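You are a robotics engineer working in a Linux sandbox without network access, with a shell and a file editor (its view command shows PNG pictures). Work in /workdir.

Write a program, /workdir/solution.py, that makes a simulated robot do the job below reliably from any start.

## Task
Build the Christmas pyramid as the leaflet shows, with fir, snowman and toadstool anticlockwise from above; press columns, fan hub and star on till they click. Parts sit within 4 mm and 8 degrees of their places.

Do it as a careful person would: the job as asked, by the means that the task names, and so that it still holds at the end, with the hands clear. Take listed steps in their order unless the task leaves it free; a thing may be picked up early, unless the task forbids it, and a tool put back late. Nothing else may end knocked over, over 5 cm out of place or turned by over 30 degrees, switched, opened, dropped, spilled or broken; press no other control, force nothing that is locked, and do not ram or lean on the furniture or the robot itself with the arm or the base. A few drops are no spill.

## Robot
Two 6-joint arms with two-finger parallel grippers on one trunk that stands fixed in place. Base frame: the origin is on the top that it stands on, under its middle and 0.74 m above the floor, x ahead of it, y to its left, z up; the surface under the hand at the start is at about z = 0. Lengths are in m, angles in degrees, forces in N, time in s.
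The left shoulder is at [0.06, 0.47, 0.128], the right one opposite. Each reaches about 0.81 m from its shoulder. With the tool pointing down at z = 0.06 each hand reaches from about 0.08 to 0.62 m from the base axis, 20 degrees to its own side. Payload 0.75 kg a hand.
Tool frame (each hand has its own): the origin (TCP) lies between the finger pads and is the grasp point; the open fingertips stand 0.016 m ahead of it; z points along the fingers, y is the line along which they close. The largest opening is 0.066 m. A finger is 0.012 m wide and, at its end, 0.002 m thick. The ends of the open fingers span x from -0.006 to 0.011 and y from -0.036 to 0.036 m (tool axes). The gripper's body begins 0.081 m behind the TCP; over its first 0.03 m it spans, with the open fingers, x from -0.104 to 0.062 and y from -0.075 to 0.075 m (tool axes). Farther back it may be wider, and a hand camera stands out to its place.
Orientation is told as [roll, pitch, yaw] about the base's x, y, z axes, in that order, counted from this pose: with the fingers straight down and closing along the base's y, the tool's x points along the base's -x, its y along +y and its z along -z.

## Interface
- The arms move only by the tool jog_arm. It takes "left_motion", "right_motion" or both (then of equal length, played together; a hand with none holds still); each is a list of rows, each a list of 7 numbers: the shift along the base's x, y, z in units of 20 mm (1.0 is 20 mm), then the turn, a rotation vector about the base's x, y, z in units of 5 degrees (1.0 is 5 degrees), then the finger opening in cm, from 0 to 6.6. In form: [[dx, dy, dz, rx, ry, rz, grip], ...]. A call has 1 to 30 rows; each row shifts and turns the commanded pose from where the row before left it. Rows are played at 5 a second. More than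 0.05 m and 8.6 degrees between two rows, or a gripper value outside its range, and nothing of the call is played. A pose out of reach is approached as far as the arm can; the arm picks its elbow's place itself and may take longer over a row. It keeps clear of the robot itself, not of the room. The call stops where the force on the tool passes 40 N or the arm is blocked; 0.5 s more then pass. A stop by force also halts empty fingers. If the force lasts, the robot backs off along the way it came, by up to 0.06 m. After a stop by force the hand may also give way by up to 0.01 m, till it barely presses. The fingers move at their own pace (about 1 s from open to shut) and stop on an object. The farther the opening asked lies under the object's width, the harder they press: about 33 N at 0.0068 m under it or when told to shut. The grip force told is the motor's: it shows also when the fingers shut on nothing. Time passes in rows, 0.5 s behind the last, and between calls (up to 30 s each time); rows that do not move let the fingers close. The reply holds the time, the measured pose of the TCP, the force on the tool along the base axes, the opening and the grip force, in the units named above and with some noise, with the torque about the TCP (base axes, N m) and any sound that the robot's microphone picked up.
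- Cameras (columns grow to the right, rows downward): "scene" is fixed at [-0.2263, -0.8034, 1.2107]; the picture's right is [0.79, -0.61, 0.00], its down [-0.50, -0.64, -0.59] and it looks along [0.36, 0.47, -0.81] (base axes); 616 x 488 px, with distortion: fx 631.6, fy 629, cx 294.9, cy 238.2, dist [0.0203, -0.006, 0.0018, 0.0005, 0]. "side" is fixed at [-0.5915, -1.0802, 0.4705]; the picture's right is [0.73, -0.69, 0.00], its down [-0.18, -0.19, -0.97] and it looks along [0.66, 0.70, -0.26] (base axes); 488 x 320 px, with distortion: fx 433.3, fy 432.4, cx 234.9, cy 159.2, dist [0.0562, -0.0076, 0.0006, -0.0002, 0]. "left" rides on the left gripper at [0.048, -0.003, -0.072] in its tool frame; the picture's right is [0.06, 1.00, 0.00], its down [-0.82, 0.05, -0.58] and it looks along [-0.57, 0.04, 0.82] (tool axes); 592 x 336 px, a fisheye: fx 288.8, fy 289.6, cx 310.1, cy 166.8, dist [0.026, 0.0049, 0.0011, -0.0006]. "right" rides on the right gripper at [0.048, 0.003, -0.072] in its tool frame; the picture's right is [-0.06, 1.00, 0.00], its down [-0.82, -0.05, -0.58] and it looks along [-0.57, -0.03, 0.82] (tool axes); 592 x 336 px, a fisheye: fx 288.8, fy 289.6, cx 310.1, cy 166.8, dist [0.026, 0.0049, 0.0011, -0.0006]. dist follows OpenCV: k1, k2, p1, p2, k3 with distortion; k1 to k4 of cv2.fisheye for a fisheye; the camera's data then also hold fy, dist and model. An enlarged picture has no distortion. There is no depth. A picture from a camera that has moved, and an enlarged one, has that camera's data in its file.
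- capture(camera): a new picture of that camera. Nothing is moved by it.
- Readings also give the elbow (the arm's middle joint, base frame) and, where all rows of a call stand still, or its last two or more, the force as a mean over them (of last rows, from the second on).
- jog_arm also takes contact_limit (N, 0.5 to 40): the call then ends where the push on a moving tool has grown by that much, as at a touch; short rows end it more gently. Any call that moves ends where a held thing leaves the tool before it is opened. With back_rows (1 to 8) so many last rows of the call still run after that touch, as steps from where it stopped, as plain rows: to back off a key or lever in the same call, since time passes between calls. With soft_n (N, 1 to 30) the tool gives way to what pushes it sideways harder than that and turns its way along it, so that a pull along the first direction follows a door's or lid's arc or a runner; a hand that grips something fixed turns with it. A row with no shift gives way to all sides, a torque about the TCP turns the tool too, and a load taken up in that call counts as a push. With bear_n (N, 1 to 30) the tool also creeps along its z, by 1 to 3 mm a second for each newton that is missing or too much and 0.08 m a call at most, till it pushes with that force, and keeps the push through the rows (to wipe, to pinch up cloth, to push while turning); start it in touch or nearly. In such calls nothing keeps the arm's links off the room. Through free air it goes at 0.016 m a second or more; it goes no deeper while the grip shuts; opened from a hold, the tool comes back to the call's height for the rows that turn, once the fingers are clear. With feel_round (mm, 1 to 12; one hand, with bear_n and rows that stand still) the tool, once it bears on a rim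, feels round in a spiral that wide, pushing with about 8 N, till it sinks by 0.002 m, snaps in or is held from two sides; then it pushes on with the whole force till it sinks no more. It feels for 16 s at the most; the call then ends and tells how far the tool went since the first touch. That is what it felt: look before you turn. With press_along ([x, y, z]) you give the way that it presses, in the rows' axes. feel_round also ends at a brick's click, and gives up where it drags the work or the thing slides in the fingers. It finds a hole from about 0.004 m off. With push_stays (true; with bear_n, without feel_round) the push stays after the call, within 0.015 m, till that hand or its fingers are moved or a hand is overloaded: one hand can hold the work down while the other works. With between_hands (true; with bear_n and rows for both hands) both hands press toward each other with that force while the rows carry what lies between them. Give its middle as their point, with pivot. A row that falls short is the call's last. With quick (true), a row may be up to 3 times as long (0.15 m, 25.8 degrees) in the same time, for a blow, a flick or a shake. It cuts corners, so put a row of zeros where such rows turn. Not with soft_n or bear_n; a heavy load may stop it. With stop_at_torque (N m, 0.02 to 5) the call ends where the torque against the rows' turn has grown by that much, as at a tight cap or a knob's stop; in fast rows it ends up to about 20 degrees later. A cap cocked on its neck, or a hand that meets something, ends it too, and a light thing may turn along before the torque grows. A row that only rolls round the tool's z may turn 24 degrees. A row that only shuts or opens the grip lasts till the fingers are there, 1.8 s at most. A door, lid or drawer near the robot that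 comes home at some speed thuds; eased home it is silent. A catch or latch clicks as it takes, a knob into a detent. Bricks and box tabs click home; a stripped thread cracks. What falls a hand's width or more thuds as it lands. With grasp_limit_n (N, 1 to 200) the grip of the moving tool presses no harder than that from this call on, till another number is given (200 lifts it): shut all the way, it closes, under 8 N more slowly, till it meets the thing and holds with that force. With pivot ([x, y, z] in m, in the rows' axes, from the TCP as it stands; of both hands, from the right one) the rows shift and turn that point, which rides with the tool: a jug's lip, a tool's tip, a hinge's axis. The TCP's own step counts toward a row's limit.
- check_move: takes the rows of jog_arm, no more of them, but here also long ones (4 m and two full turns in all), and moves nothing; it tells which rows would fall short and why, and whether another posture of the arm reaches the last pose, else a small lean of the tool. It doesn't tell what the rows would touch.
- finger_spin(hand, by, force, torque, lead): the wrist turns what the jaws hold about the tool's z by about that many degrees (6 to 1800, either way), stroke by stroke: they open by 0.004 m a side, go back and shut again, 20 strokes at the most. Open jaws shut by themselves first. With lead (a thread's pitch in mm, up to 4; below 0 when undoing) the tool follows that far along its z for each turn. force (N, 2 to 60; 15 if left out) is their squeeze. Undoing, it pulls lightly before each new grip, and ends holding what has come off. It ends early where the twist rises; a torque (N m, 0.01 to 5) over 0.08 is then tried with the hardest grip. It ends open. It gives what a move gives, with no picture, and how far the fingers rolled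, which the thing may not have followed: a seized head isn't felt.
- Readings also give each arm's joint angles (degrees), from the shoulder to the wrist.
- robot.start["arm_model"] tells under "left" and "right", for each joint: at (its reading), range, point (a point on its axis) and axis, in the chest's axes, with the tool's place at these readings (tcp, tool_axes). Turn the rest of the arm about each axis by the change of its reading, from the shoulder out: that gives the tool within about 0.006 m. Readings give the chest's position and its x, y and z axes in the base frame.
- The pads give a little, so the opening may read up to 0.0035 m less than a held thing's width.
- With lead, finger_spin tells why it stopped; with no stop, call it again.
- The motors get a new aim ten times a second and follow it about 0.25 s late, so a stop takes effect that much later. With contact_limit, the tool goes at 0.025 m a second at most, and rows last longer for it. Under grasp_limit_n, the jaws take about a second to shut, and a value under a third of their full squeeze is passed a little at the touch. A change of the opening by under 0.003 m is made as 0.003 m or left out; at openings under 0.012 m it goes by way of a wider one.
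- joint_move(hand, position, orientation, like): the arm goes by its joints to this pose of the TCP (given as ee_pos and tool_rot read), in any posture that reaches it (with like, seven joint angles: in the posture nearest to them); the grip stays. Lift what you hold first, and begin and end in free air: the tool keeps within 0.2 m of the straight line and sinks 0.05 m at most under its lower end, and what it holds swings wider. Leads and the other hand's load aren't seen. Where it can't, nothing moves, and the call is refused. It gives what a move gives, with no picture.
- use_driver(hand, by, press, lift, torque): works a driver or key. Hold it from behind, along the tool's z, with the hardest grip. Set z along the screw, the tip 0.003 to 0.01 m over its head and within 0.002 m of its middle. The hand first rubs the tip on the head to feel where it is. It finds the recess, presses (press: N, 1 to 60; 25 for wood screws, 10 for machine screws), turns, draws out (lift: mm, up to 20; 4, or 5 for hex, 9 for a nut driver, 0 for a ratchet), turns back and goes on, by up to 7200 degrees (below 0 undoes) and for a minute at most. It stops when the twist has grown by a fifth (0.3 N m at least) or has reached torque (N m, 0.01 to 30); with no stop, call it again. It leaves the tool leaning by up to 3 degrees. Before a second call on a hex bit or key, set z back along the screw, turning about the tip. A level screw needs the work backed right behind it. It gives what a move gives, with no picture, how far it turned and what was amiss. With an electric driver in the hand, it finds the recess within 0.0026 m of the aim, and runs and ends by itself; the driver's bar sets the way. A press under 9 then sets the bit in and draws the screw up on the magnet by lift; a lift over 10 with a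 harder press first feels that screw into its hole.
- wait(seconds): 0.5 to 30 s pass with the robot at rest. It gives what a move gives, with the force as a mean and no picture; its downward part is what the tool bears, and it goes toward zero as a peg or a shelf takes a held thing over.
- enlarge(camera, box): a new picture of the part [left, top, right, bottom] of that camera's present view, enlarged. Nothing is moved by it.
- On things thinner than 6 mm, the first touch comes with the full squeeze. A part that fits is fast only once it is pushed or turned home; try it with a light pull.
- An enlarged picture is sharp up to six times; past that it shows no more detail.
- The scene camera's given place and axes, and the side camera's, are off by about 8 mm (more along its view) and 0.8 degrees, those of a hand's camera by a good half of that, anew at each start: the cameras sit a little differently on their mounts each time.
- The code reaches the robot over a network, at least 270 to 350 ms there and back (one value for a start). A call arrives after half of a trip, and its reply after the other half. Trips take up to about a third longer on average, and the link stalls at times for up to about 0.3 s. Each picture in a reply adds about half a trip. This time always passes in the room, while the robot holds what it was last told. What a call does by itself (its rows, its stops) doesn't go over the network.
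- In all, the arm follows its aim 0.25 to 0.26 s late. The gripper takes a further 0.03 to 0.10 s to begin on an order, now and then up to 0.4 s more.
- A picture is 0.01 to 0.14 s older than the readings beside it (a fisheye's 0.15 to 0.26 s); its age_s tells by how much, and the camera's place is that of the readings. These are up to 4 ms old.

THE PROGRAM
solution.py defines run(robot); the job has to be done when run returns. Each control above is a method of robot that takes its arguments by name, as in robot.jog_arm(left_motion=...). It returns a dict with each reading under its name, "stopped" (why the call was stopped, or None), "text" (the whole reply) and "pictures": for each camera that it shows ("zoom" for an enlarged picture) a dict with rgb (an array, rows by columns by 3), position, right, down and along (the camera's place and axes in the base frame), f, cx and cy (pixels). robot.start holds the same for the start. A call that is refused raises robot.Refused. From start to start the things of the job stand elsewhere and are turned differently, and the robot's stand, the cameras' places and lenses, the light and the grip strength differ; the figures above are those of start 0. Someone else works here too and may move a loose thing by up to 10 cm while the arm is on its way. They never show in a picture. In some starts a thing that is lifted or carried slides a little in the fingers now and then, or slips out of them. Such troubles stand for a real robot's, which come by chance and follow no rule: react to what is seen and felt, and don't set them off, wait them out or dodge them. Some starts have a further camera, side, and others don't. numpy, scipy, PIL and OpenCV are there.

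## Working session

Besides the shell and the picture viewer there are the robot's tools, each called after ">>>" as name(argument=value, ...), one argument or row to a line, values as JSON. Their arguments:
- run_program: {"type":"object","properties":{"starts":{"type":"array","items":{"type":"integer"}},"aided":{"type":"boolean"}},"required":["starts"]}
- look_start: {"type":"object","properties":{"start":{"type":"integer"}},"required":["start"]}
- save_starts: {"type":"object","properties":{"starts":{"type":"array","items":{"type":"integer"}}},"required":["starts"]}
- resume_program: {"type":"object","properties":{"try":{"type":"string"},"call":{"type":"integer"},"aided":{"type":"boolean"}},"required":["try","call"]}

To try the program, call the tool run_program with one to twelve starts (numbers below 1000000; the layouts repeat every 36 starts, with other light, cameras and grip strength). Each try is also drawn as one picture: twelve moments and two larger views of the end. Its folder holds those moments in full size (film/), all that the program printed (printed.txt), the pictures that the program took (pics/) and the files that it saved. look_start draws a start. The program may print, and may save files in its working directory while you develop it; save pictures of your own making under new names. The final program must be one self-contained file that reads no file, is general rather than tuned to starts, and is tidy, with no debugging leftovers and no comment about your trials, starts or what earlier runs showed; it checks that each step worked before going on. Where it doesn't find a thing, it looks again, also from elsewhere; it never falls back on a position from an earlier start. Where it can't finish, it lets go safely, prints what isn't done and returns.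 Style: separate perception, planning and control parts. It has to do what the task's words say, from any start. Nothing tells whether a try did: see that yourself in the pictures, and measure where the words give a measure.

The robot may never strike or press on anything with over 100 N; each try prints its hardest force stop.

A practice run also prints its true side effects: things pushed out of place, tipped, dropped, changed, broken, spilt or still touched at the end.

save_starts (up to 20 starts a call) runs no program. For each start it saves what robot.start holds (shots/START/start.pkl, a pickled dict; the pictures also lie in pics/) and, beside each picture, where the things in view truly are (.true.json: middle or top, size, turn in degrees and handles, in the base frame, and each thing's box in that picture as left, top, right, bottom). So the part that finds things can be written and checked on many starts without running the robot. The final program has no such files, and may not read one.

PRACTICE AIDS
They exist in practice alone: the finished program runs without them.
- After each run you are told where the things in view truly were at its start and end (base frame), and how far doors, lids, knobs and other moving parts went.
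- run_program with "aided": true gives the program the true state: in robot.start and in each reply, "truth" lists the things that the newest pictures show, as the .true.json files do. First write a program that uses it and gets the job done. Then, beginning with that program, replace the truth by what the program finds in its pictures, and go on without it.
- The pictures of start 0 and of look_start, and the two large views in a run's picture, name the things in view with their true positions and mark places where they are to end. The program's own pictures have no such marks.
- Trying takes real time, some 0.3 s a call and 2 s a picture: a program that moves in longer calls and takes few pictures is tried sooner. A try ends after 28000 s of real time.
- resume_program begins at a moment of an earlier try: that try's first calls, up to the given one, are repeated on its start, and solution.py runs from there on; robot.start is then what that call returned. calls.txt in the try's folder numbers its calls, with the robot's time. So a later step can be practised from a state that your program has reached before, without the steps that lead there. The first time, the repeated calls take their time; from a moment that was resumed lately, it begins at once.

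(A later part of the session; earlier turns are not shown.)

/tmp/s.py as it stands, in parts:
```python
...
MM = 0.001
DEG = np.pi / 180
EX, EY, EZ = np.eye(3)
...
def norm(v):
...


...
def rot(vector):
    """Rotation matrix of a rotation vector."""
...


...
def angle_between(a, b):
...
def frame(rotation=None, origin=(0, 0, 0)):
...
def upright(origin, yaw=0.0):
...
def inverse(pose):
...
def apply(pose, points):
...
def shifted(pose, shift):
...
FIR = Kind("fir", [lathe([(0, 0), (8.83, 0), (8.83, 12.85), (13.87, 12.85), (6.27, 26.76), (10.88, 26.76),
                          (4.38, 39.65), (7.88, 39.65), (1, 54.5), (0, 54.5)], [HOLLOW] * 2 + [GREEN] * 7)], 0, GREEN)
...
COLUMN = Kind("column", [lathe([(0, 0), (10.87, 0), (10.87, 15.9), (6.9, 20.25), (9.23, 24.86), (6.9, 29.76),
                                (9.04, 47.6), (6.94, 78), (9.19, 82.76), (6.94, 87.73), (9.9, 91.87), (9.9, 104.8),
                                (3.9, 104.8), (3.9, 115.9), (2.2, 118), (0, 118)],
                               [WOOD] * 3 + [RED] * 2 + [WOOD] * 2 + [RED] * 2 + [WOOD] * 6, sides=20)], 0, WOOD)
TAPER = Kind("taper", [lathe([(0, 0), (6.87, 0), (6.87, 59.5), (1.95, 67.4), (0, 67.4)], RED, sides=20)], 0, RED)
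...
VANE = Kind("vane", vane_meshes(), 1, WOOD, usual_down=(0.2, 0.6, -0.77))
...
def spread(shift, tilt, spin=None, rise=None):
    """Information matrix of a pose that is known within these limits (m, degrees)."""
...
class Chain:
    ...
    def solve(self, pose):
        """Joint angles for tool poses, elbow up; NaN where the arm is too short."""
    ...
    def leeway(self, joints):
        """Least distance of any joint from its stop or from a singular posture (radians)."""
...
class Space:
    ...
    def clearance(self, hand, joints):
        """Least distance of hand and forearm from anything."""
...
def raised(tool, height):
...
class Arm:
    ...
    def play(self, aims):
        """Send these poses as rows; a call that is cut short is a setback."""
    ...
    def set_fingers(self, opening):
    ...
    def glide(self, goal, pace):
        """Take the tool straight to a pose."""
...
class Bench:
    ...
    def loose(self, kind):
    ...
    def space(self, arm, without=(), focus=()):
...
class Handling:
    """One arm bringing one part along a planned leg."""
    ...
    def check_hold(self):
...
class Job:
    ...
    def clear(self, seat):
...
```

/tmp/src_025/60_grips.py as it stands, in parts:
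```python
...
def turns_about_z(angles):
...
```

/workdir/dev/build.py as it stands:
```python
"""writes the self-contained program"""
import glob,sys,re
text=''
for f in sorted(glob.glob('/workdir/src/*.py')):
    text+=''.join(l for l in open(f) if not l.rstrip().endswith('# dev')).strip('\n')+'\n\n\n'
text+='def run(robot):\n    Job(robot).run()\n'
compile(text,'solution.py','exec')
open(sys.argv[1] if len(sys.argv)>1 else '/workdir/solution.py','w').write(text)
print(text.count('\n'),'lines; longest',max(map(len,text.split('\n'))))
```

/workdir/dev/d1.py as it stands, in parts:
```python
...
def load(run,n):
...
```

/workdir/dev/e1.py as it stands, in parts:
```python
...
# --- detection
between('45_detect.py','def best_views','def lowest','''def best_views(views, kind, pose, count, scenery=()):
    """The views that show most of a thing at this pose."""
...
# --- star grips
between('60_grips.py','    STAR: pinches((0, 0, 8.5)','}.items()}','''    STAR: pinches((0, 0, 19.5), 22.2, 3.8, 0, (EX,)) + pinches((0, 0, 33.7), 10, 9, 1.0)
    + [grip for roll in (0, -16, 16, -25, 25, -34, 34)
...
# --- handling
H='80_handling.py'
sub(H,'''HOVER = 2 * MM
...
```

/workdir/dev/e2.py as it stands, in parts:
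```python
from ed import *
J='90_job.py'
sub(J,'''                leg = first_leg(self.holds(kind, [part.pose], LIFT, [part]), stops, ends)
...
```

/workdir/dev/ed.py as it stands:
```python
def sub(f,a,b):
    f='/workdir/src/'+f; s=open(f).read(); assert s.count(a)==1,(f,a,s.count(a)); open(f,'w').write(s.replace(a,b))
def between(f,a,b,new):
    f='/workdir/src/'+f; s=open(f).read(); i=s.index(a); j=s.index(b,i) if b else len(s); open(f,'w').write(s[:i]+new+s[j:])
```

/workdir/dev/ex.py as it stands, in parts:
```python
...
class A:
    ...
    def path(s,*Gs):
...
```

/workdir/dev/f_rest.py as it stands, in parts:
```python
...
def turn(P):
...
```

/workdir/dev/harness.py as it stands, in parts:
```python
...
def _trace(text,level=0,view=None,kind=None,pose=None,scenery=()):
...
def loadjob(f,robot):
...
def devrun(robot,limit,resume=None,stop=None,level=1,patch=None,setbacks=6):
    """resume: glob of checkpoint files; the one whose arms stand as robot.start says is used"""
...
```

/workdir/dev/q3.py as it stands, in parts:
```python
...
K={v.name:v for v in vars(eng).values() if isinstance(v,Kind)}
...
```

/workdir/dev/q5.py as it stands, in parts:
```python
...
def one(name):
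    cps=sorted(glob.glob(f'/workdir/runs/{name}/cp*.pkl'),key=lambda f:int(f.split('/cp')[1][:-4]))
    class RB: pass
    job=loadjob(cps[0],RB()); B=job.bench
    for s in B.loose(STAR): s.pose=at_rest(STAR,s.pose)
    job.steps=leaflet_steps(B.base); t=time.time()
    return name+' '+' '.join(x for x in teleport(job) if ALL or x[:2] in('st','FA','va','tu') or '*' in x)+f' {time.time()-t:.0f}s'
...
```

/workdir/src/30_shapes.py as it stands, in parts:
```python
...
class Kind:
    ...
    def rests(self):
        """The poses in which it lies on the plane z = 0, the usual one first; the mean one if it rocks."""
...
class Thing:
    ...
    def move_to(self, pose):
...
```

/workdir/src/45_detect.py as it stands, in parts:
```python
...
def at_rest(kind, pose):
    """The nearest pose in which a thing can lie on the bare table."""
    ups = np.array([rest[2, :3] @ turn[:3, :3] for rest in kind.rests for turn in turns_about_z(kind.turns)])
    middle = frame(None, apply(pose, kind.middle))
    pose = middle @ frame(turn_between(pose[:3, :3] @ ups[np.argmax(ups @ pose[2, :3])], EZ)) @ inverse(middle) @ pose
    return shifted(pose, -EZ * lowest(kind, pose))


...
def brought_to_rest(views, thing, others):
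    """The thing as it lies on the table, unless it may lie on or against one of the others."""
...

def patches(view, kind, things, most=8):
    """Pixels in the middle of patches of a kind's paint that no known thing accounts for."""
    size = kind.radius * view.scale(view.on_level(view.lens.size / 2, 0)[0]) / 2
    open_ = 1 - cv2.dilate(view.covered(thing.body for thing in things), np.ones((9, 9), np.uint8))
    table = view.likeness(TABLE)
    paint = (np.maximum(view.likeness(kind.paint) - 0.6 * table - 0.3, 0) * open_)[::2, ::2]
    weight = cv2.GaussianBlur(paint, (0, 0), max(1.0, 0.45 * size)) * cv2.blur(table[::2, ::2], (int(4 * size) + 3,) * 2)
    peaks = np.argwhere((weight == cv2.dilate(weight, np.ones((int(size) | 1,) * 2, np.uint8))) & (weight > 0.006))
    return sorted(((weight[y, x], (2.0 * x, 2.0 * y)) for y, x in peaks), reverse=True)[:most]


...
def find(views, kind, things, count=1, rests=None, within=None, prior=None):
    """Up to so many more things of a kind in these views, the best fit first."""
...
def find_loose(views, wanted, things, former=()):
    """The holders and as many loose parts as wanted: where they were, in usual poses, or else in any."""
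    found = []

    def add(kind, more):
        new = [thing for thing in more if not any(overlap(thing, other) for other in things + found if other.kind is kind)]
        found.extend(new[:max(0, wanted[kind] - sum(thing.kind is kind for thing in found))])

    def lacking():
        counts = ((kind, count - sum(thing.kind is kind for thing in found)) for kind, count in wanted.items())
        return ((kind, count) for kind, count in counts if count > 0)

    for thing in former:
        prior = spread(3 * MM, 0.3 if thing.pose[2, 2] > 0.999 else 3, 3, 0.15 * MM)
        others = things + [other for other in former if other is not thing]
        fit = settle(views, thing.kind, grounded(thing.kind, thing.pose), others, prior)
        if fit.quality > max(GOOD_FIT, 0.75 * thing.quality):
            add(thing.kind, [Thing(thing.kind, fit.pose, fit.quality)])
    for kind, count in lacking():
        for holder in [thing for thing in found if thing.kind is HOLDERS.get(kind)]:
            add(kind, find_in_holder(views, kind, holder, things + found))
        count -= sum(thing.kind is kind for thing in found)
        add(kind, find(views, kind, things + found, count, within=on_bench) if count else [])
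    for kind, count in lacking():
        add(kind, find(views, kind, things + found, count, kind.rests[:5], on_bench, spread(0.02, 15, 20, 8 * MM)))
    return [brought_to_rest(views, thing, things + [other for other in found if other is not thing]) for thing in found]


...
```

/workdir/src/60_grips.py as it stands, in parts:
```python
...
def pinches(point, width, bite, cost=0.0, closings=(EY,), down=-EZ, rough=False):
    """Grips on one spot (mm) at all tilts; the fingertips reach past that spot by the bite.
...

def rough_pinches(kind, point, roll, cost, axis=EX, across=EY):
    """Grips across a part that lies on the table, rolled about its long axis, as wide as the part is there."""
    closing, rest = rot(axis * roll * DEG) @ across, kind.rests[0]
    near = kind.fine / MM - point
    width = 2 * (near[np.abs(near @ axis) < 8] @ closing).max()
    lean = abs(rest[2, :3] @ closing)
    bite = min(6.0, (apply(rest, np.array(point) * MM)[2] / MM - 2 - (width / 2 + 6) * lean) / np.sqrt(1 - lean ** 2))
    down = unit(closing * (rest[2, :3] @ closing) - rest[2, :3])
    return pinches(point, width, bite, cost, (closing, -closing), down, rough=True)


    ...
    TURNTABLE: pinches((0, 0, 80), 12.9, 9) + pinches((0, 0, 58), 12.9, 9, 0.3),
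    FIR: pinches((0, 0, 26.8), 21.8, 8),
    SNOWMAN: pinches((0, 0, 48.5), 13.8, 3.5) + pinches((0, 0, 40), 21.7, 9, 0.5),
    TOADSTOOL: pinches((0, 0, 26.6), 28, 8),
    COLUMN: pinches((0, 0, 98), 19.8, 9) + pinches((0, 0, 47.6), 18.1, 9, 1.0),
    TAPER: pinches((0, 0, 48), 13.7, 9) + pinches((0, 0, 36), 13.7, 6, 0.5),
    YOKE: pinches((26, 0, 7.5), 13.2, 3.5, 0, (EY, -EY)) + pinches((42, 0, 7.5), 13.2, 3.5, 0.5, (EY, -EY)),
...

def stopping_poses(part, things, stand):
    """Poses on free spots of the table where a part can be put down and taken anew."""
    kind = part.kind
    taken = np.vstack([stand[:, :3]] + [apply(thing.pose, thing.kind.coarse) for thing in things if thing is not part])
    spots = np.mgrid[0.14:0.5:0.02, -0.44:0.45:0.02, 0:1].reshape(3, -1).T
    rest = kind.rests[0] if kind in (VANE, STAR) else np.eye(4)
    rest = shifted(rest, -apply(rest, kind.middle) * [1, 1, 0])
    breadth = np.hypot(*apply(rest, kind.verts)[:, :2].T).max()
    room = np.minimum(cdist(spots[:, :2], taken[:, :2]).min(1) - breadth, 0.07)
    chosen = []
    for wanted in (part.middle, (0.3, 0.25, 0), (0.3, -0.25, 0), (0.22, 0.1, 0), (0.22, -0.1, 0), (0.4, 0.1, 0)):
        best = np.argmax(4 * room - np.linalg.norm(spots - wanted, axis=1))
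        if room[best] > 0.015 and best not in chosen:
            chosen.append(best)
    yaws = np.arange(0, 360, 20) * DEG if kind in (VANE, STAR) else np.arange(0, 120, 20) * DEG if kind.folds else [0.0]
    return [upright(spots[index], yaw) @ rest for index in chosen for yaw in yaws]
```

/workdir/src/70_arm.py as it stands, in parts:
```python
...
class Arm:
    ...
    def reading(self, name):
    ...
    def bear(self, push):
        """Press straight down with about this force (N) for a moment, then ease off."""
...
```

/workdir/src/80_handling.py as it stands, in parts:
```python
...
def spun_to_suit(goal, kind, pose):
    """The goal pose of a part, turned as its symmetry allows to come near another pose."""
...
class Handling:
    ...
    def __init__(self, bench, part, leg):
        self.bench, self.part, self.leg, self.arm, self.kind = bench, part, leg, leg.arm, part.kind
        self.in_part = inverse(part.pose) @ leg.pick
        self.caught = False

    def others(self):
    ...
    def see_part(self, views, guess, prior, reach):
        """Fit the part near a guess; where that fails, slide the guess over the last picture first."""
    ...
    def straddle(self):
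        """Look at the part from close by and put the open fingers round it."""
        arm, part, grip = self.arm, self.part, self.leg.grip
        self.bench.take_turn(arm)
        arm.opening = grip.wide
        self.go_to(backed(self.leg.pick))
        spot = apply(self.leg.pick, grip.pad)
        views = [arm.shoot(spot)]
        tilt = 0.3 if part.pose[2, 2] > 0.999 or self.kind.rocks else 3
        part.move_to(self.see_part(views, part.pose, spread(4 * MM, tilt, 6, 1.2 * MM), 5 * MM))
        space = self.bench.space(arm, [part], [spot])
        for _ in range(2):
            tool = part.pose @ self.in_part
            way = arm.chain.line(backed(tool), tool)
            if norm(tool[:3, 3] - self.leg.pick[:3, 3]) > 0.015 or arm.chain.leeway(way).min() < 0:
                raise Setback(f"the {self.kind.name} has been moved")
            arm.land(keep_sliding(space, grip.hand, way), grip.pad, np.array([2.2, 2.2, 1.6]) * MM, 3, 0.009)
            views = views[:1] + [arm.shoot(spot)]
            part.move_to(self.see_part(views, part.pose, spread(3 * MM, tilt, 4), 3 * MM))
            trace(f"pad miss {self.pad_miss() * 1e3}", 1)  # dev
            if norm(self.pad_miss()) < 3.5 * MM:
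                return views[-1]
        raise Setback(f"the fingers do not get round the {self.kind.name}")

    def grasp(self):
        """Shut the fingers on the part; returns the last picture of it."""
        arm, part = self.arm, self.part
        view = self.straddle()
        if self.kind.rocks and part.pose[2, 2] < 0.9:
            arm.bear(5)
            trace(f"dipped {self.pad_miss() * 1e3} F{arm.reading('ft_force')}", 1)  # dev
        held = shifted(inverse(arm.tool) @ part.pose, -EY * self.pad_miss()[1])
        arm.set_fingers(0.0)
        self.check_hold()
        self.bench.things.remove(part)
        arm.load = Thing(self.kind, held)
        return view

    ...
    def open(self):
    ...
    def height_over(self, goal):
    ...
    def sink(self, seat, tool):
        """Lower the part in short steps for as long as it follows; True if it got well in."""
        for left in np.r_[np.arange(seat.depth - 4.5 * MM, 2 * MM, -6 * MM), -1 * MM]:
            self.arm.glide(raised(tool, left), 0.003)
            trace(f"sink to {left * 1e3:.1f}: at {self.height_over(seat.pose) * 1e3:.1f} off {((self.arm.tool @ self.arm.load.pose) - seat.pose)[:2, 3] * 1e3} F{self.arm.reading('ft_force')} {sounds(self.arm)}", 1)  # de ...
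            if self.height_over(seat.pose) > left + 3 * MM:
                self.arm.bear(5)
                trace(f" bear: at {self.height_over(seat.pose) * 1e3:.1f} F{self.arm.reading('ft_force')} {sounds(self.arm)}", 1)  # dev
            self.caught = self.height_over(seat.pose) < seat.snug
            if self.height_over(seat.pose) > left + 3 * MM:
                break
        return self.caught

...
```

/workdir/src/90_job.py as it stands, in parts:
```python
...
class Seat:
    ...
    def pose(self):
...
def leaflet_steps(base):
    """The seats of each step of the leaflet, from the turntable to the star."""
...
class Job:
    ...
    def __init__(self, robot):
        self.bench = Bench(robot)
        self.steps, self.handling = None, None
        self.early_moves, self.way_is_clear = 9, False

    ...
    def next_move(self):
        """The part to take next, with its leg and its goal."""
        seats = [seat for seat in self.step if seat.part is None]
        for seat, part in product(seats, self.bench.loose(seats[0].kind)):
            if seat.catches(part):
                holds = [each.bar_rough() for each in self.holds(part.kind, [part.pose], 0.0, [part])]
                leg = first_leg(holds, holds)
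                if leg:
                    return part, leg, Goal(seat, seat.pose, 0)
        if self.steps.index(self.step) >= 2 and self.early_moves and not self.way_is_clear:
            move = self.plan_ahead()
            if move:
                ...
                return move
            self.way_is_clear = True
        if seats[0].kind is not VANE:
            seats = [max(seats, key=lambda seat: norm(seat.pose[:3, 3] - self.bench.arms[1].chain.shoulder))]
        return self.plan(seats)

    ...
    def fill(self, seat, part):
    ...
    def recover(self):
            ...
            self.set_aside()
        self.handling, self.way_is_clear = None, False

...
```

```bash
cd /workdir/runs; sed -n '/ 286 pad miss/,/!!/p' 034_start91/trace.txt | cut -c1-150; python3 - <<'E'
import pickle
log=pickle.load(open('/workdir/runs/034_start91/log.pkl','rb'))
E
grep -E 'land' 034_start91/trace.txt | awk '$1>270 && $1<305' | cut -c1-120
```

```text
  286 pad miss [-0.  -1.   3.8]
  291 land [ 1.5 -2.8  2.9] j[-0.2 -0.6 -0.1  0.1 -0.3 -0. ]
  296 land [ 0.8 -2.6  2.6] j[-0.1 -0.3 -0.3 -0.   0.1  0. ]
  300 land [ 0.3 -4.5  2.7] j[-0.3 -0.4 -0.4 -0.3 -0.1 -0. ]
  300 see star q0.69 0.71 n602 [ 0.2 -0.2  0.1 -0.2  0.  -0. ] [6]
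  300 pad miss [1.6 1.3 4.6]
  300 !! the fingers do not get round the star
  282 land [-0.3 -1.8  1.6] j[-0.2 -0.5  0.1 -0.1 -0.3 -0. ]
  286 land [ 1.  -1.   1.3] j[ 0.   0.1 -0.4  0.   0.4 -0. ]
  291 land [ 1.5 -2.8  2.9] j[-0.2 -0.6 -0.1  0.1 -0.3 -0. ]
  296 land [ 0.8 -2.6  2.6] j[-0.1 -0.3 -0.3 -0.   0.1  0. ]
  300 land [ 0.3 -4.5  2.7] j[-0.3 -0.4 -0.4 -0.3 -0.1 -0. ]
```

```bash
cd /workdir/dev; python3 - <<'E'
from ed import *
H='80_handling.py'
between(H,'''            if self.height_over(seat.pose) > left + 3 * MM:
                self.arm.bear(5)''','''            self.caught = self.height_over''','''            before = np.inf
            for _ in range(3):
                height = self.height_over(seat.pose)
                if not left + 3 * MM < height < before - 1.5 * MM:
                    break
                self.arm.bear(5)
                before = height
                trace(f" bear: at {self.height_over(seat.pose) * 1e3:.1f} F{self.arm.reading('ft_force')} {sounds(self.arm)}", 1)  # dev
''')
sub(H,'''            self.caught = self.height_over(seat.pose) < seat.snug
            if self.height_over(seat.pose) > left + 3 * MM:
''','''            self.caught = self.height_over(seat.pose) < seat.snug
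            if self.height_over(seat.pose) > left + 3 * MM:
''')
sub(H,'''        part.move_to(self.see_part(views, part.pose, spread(4 * MM, tilt, 6, 1.2 * MM), 5 * MM))
''','''        rise = 0.1 if self.dips else 1.0
        part.move_to(self.see_part(views, part.pose, spread(4 * MM, tilt, 6, 1.2 * MM * rise), 5 * MM))
''')
sub(H,'spread(3 * MM, tilt, 4), 3 * MM))','spread(3 * MM, tilt, 4, 3 * MM * rise), 3 * MM))')
sub(H,'''        if self.kind.rocks and part.pose[2, 2] < 0.9:
''','''        if self.dips:
''')
sub(H,'''        self.caught = False
''','''        self.dips = self.kind is STAR and part.pose[2, 2] < 0.9
        self.caught = False
''')
sub(H,'''        """Shut the fingers on the part; returns the last picture of it."""''','''        """Shut the fingers on the part, down on the table if it lies low; returns the last picture of it."""''')
E
cd ../runs; for f in 02[5-9]*/trace.txt 03*/trace.txt; do awk -v f=$f '/== /{p=$3} /gap /{g=$0} /!!.*(left the tool|not between)/{print f,p,$1,substr($0,10,60),"|",g}' $f; done | cut -c1-150
cd ../dev; cat > q6.py <<'E'
"""offline: can toppled parts be fitted?"""
from q3 import *
from multiprocessing import Pool
def one(a):
    kn,ri,seed=a; kind=K[kn]; rng=np.random.default_rng(seed)
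    name=['032_start45','032_start46','032_start49','032_start50'][seed%4]
    cps=sorted(glob.glob(f'/workdir/runs/{name}/cp*.pkl'),key=lambda f:int(f.split('/cp')[1][:-4]))
    class RB: pass
    job=loadjob(cps[0],RB()); B=job.bench; job.steps=leaflet_steps(B.base); job.early_moves=0
    for s in B.loose(STAR): s.pose=at_rest(STAR,s.pose)
    seat=None
    for st in job.steps:
        if any(s.kind is kind for s in st):
            seat=[s for s in st if s.kind is kind][0]
        for s in st:
            if s is not seat: p=B.loose(s.kind)[0]; p.pose=s.pose; job.fill(s,p)
        if seat: break
    part=B.loose(kind)[0]; home=part.middle*[1,1,0]; rest=kind.rests[ri]; rest=shifted(rest,-apply(rest,kind.middle)*[1,1,0])
    others=np.vstack([apply(t.pose,t.kind.coarse)[:,:2] for t in B.things if t is not part]+[B.stand[:,:2]])
    for i in range(300):
        part.pose=upright(home+np.r_[rng.normal(0,.04+i*3e-4,2),0],rng.uniform(0,7))@rest
        if cdist(apply(part.pose,kind.coarse)[:,:2],others).min()>.012: break
    t=time.time(); n=0
    for n in range(1,5):
        try: p,leg,goal=job.next_move()
        except Setback: return a,'X'+(str(n) if n>1 else '')
        if goal.turn: r=B.rotor; r.move_to(r.pose@upright((0,0,0),goal.turn)); continue
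        if goal.seat: return a,f"{n}"
        p.pose=spun_to_suit(goal.pose,kind,leg.place@inverse(inverse(p.pose)@leg.pick))
    return a,'loop'
if __name__=='__main__':
    names=sys.argv[2:] or [k.name for k in GRIPS]; N=int(sys.argv[1])
    jobs=[(n,i,s) for n in names for i,r in enumerate(K[n].rests) if abs(r[2,2]-1)>.01 and not(n in('vane','star') and i==0) for s in range(N)]
    res={}
    for a,r in Pool(2).imap(one,jobs): res.setdefault(a[:2],[]).append(r)
    for (n,i),r in res.items(): print(n,i,K[n].rests[i][2].round(2),' '.join(r))
E
time timeout 400 python3 q6.py 4
```

```text
028_start1/trace.txt snowman 498 the snowman is not between the fingers | 'time_s: 497.7\nlef |   498 gap 20.3 of 13.8 force 32.6
028_start1/trace.txt snowman 608 the snowman is not between the fingers | 'time_s: 607.7\nlef |   608 gap 20.3 of 13.8 force 32.9
028_start2/trace.txt star 718 the left arm was stopped: stopped in row 3 (left hand): the  |   717 gap 20.7 of 22.2 force 32.8
028_start3/trace.txt vane 686 the vane is not between the fingers | 'time_s: 685.8\nleft_e |   686 gap 8.7 of 32.1 force 32.7
032_start44/trace.txt turntable 235 the turntable is not between the fingers | None |   235 gap 4.4 of 12.9 force 32.8
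032_start44/trace.txt set 333 the turntable is not between the fingers | None |   333 gap 4.8 of 12.9 force 32.7
032_start44/trace.txt set 436 the turntable is not between the fingers | None |   436 gap 4.8 of 12.9 force 32.6
032_start44/trace.txt set 544 the turntable is not between the fingers | None |   544 gap 4.8 of 12.9 force 32.8
032_start44/trace.txt set 655 the turntable is not between the fingers | None |   655 gap 4.8 of 12.9 force 33.2
032_start44/trace.txt set 762 the turntable is not between the fingers | None |   762 gap 4.6 of 12.9 force 32.9
032_start44/trace.txt set 944 the turntable is not between the fingers | None |   944 gap 4.8 of 12.9 force 32.8
032_start47/trace.txt vane 500 the vane is not between the fingers | None |   500 gap 0.0 of 36.5 force 23.6
032_start47/trace.txt vane 638 the vane is not between the fingers | None |   638 gap 0.0 of 36.5 force 25.7
032_start47/trace.txt star 2016 the star is not between the fingers | None |  2016 gap 0.0 of 22.2 force 25.3
032_start47/trace.txt star 2118 the star is not between the fingers | None |  2118 gap 0.0 of 22.2 force 25.6
032_start47/trace.txt star 2226 the star is not between the fingers | None |  2226 gap 0.0 of 22.2 force 26.0
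032_start47/trace.txt star 2337 the left arm was stopped: stopped in row 5 (left hand): the  |  2335 gap 19.4 of 22.2 force 32.5
032_start49/trace.txt star 612 the left arm was stopped: stopped in row 4 (left hand): the  |   610 gap 20.5 of 22.2 force 33.2
032_start50/trace.txt star 1608 the left arm was stopped: stopped in row 4 (left hand): the  |  1606 gap 18.2 of 22.2 force 33.0
032_start50/trace.txt star 1717 the left arm was stopped: stopped in row 7 (left hand): the  |  1715 gap 20.3 of 22.2 force 33.2
032_start50/trace.txt star 1851 the star is not between the fingers | None |  1851 gap 0.0 of 22.2 force 25.9
032_start53/trace.txt yoke 945 the right arm was stopped: stopped in row 7 (right hand): th |   942 gap 12.9 of 13.2 force 24.5
turntable 1 [-0.2 -0.9 -0.4  0.1] 1 1 1 1
turntable 2 [ 0.9 -0.3 -0.4  0.1] X 1 2 1
turntable 3 [ 0.4  0.8 -0.4  0.1] 1 1 X 1
fir 1 [-0.4 -0.9 -0.2  0. ] X X X X
snowman 1 [-0.4  0.9 -0.1  0. ] X X 2 1
snowman 2 [-0.   0.  -1.   0.1] X X X X
toadstool 1 [-0.4 -0.9  0.2  0. ] 1 1 1 1
toadstool 2 [-0.  -0.1 -1.   0. ] X X X X
column 1 [0.2 1.  0.  0. ] X X X X
taper 1 [0.9 0.5 0.  0. ] X X X X
yoke 1 [ 1.  -0.   0.   0.1] 1 1 1 X
yoke 2 [-0.  0. -1.  0.] X X X X
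hub 1 [ 0.9 -0.4  0.   0. ] 1 1 1 1
hub 2 [-0.6  0.8  0.   0. ] 1 1 1 1
hub 3 [-0.3  0.1 -0.9  0. ] X X X X
vane 1 [ 0.  -0.9  0.4  0. ] 2 2 2 2
vane 2 [-0.1  0.   1.   0. ] 2 2 2 2
vane 3 [ 0.2 -1.   0.1  0. ] 2 X 2 2
vane 4 [0.  0.6 0.8 0. ] X 1 X 2
vane 5 [ 0.2 -0.8 -0.5  0. ] X X X X
vane 6 [1. 0. 0. 0.] X 2 X 3
vane 7 [0.2 1.  0.1 0. ] X X X X
vane 8 [ 0.1  0.  -1.   0. ] X X X X
vane 9 [-0.1  0.4 -0.9  0. ] X X X X
star 1 [-0.6  0.  -0.8  0. ] X 2 2 X
star 2 [-1.   0.1  0.2  0. ] X 1 X X
real	0m26.287s
user	0m46.727s
sys	0m0.643s
```

```bash
cd /workdir/dev; cat > e3.py <<'E'
from ed import *
G='60_grips.py'
sub(G,'''def rough_pinches(''','''def shallow_pinches(height, width, bite):
    """Grips from the side with the fingertips alone, for a round part that has fallen over."""
    return [grip for grip in pinches((0, 0, height), width, bite, 4.0) if abs(grip.pose[2, 2]) < 0.8]


def rough_pinches(''')
sub(G,'FIR: pinches((0, 0, 26.8), 21.8, 8),','FIR: pinches((0, 0, 26.8), 21.8, 8) + shallow_pinches(26.8, 21.8, 4),')
sub(G,'''+ pinches((0, 0, 40), 21.7, 9, 0.5),''','''+ pinches((0, 0, 40), 21.7, 9, 0.5) + shallow_pinches(40, 21.7, 4),''')
sub(G,'''pinches((0, 0, 47.6), 18.1, 9, 1.0),''','''pinches((0, 0, 47.6), 18.1, 9, 1.0) + shallow_pinches(98, 19.8, 4.5)
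    + shallow_pinches(47.6, 18.1, 4.5),''')
sub(G,'''pinches((0, 0, 36), 13.7, 6, 0.5),''','''pinches((0, 0, 36), 13.7, 6, 0.5) + shallow_pinches(48, 13.7, 2.8),''')
between(G,'def stopping_poses',None,'''def stopping_poses(part, things, stand):
    """Poses on free spots of the table where a part can be put down and taken anew.

    A part that has fallen over may also be put down as it lies."""
    kind = part.kind
    taken = np.vstack([stand[:, :3]] + [apply(thing.pose, thing.kind.coarse) for thing in things if thing is not part])
    spots = np.mgrid[0.14:0.5:0.02, -0.44:0.45:0.02, 0:1].reshape(3, -1).T
    rests = [kind.rests[0] if kind in (VANE, STAR) else np.eye(4)]
    if part in things and all(angle_between(part.pose[2, :3], usual) > 25 * DEG for usual in (rests[0][2, :3], EZ)):
        rests.append(at_rest(kind, part.pose))
    poses = []
    for rest in rests:
        rest = shifted(rest, -apply(rest, kind.middle) * [1, 1, 0])
        breadth = np.hypot(*apply(rest, kind.verts)[:, :2].T).max()
        room = np.minimum(cdist(spots[:, :2], taken[:, :2]).min(1) - breadth, 0.07)
        chosen = []
        for wanted in (part.middle, (0.3, 0.25, 0), (0.3, -0.25, 0), (0.22, 0.1, 0), (0.22, -0.1, 0), (0.4, 0.1, 0)):
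            best = np.argmax(4 * room - np.linalg.norm(spots - wanted, axis=1))
            if room[best] > 0.015 and best not in chosen:
                chosen.append(best)
        yaws = np.arange(0, 360 if rest[2, 2] < 0.99 else 120 if kind.folds else 1, 20) * DEG
        poses += [upright(spots[index], yaw) @ rest for index in chosen for yaw in yaws]
    return poses
''')
D='45_detect.py'
sub(D,'''    return [brought_to_rest(views, thing, things + [other for other in found if other is not thing]) for thing in found]
''','''    return [rolled_level(brought_to_rest(views, thing, things + [other for other in found if other is not thing]))
            for thing in found]
''')
sub(D,'''    for kind, count in lacking():
        add(kind, find(views, kind, things + found, count, kind.rests[:5], on_bench, spread(0.02, 15, 20, 8 * MM)))
''','''    for level in (0.0, 0.022):
        for kind, count in lacking():
            rests = [shifted(rest, EZ * level) for rest in kind.rests[:2 if level else 5]]
            add(kind, find(views, kind, things + found, count, rests, on_bench, spread(0.02, 15, 20, 8 * MM)))
''')
sub(D,'''def patches(''','''def rolled_level(thing):
    """A round thing that lies on its side, with its y axis taken to be level."""
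    if not thing.kind.folds and thing.pose[2, 2] < 0.9:
        thing.pose = thing.pose @ upright((0, 0, 0), np.arctan2(thing.pose[2, 1], thing.pose[2, 0]))
    return thing


def patches(''')
sub(D,'''    ups = np.array([rest[2, :3] @ turn[:3, :3] for rest in kind.rests for turn in turns_about_z(kind.turns)])
''','''    turns = turns_about_z(kind.turns if kind.folds else np.arange(360) * DEG)
    ups = np.array([rest[2, :3] @ turn[:3, :3] for rest in kind.rests for turn in turns])
''')
sub('80_handling.py','''self.dips = self.kind is STAR and part.pose[2, 2] < 0.9''','''self.dips = self.kind in (STAR, TAPER) and part.pose[2, 2] < 0.9''')
E
python3 e3.py; sed -i 's/        if cdist(apply(part.pose,kind.coarse)/        rolled_level(part)\n        if cdist(apply(part.pose,kind.coarse)/' q6.py; time timeout 500 python3 q6.py 8 turntable fir snowman toadstool column taper star
```

```text
turntable 1 [-0.2 -0.9 -0.4  0.1] 1 1 1 1 1 1 1 1
turntable 2 [ 0.9 -0.3 -0.4  0.1] X 1 2 1 X 1 1 2
turntable 3 [ 0.4  0.8 -0.4  0.1] 1 1 X 1 1 1 1 2
fir 1 [-0.4 -0.9 -0.2  0. ] 1 X 2 2 2 X 2 X
snowman 1 [-0.4  0.9 -0.1  0. ] 2 2 2 1 2 2 2 2
snowman 2 [-0.   0.  -1.   0.1] X X X X X X X X
toadstool 1 [-0.4 -0.9  0.2  0. ] 1 1 1 1 1 1 1 2
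toadstool 2 [-0.  -0.1 -1.   0. ] X X X X X X X X
column 1 [0.2 1.  0.  0. ] 1 1 1 1 1 1 1 1
taper 1 [0.9 0.5 0.  0. ] 2 2 2 2 2 2 2 2
star 1 [-0.6  0.  -0.8  0. ] 3 2 2 3 3 3 2 2
star 2 [-1.   0.1  0.2  0. ] X 1 2 X X X 1 X
real	1m4.215s
user	1m58.575s
sys	0m2.031s
```

```bash
cd /workdir; rm -rf /tmp/lk dev/lk; mkdir dev/lk; chmod 777 dev/lk; cat >> dev/harness.py <<'E'
def force_drop(kinds):
    """dev only: lets one part fall after its lift, to practise the recovery"""
    i=int.from_bytes(os.urandom(2),'big')%len(kinds)
    for n in range(len(kinds)):
        try: os.mkdir(f'/workdir/dev/lk/{n}'); i=n; break
        except OSError: pass
    todo=[kinds[i]]; print('forced drop:',i,todo[0] and todo[0].name); old=Handling.take
    def take(self):
        old(self)
        if todo and self.kind is todo[0]:
            todo.clear(); arm=self.arm; _trace('forced drop',-1)
            tool=raised(arm.tool@frame(rot(EY*14*DEG)),0.012); q=arm.chain.solve(tool)
            if arm.chain.leeway(q)>0 and self.bench.space(arm).clearance(arm.hand,q)>1*MM: arm.glide(tool,0.008)
            arm.set_fingers(self.leg.grip.wide+0.008); arm.play([arm.command]*3); arm.set_fingers(0.0); self.check_hold()
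    Handling.take=take
E
cat > solution.py <<'E'
import sys; sys.path.insert(0,'/workdir/dev')
from harness import *
def run(robot):
    force_drop([COLUMN,None,TAPER,None,FIR,None,VANE,None])
    devrun(robot,3700,level=-1,setbacks=7)
E
python3 dev/build.py /tmp/s.py; python3 -m pyflakes /tmp/s.py 2>&1 | head; cd dev; timeout 200 python3 q5.py 032_start{44,48}
```

```text
2667 lines; longest 127
python3.13: No module named pyflakes
032_start44 tu:r20vc0 va*:l50vRc5 va*:l40vRc5(5s) st*:l110^Rc9(7s) ta*:r20vc0 va:l30vc1 va:l20vc2 va:l30vc2 va:l30vc3 va:l30vc3 va*:l60^Rc6 va:l20vc2 st:l60^c6 24s
032_start48 tu:r20vc0 va*:l22vRc4 ta*:r20vc0 va:l20vc1 va:l20vc2 va:l30vc3 va:l10^c3 va:l10^c3 turn-60 va:l20^c4 st*:l130^Rc12(10s) st*:l100vRc8 st:l60^c6 25s
```

```bash
cd /workdir/dev; python3 - <<'E'
from ed import *
J='90_job.py'
sub(J,'self.early_moves, self.way_is_clear = 9, False','self.early_moves, self.cleared_for = 9, None')
sub(J,'''and self.early_moves and not self.way_is_clear:''','''and self.early_moves and self.cleared_for is not self.step:''')
sub(J,'''            self.way_is_clear = True
''','''            self.cleared_for = self.step
''')
sub(J,'self.handling, self.way_is_clear = None, False','self.handling, self.cleared_for = None, None')
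E
sed -i 's/job.steps=leaflet_steps(B.base); t=time.time()/job.steps=leaflet_steps(B.base); job.cleared_for=None; job.early_moves=9; t=time.time()/' q5.py;  timeout 200 python3 q5.py 032_start{47,48}
```

```text
032_start47 tu:r20vc0 to*:r0vc1 va*:l0^Rc12 ta*:r20vc0 va:l30vc1 va:l30vc2 va:l30vc4 va:l20^c4 turn-60 va:l20vc6 va*:l50vc4 va:l20vc2 st:l60^c6 20s
032_start48 tu:r20vc0 va*:l22vRc4 ta*:r20vc0(7s) va:l20vc1 va:l20vc2 va:l30vc3 va:l10^c3 va:l10^c3 turn-60 va:l20^c4 st*:l130^Rc12(5s) st*:l100vRc8 st:l60^c6 34s
```

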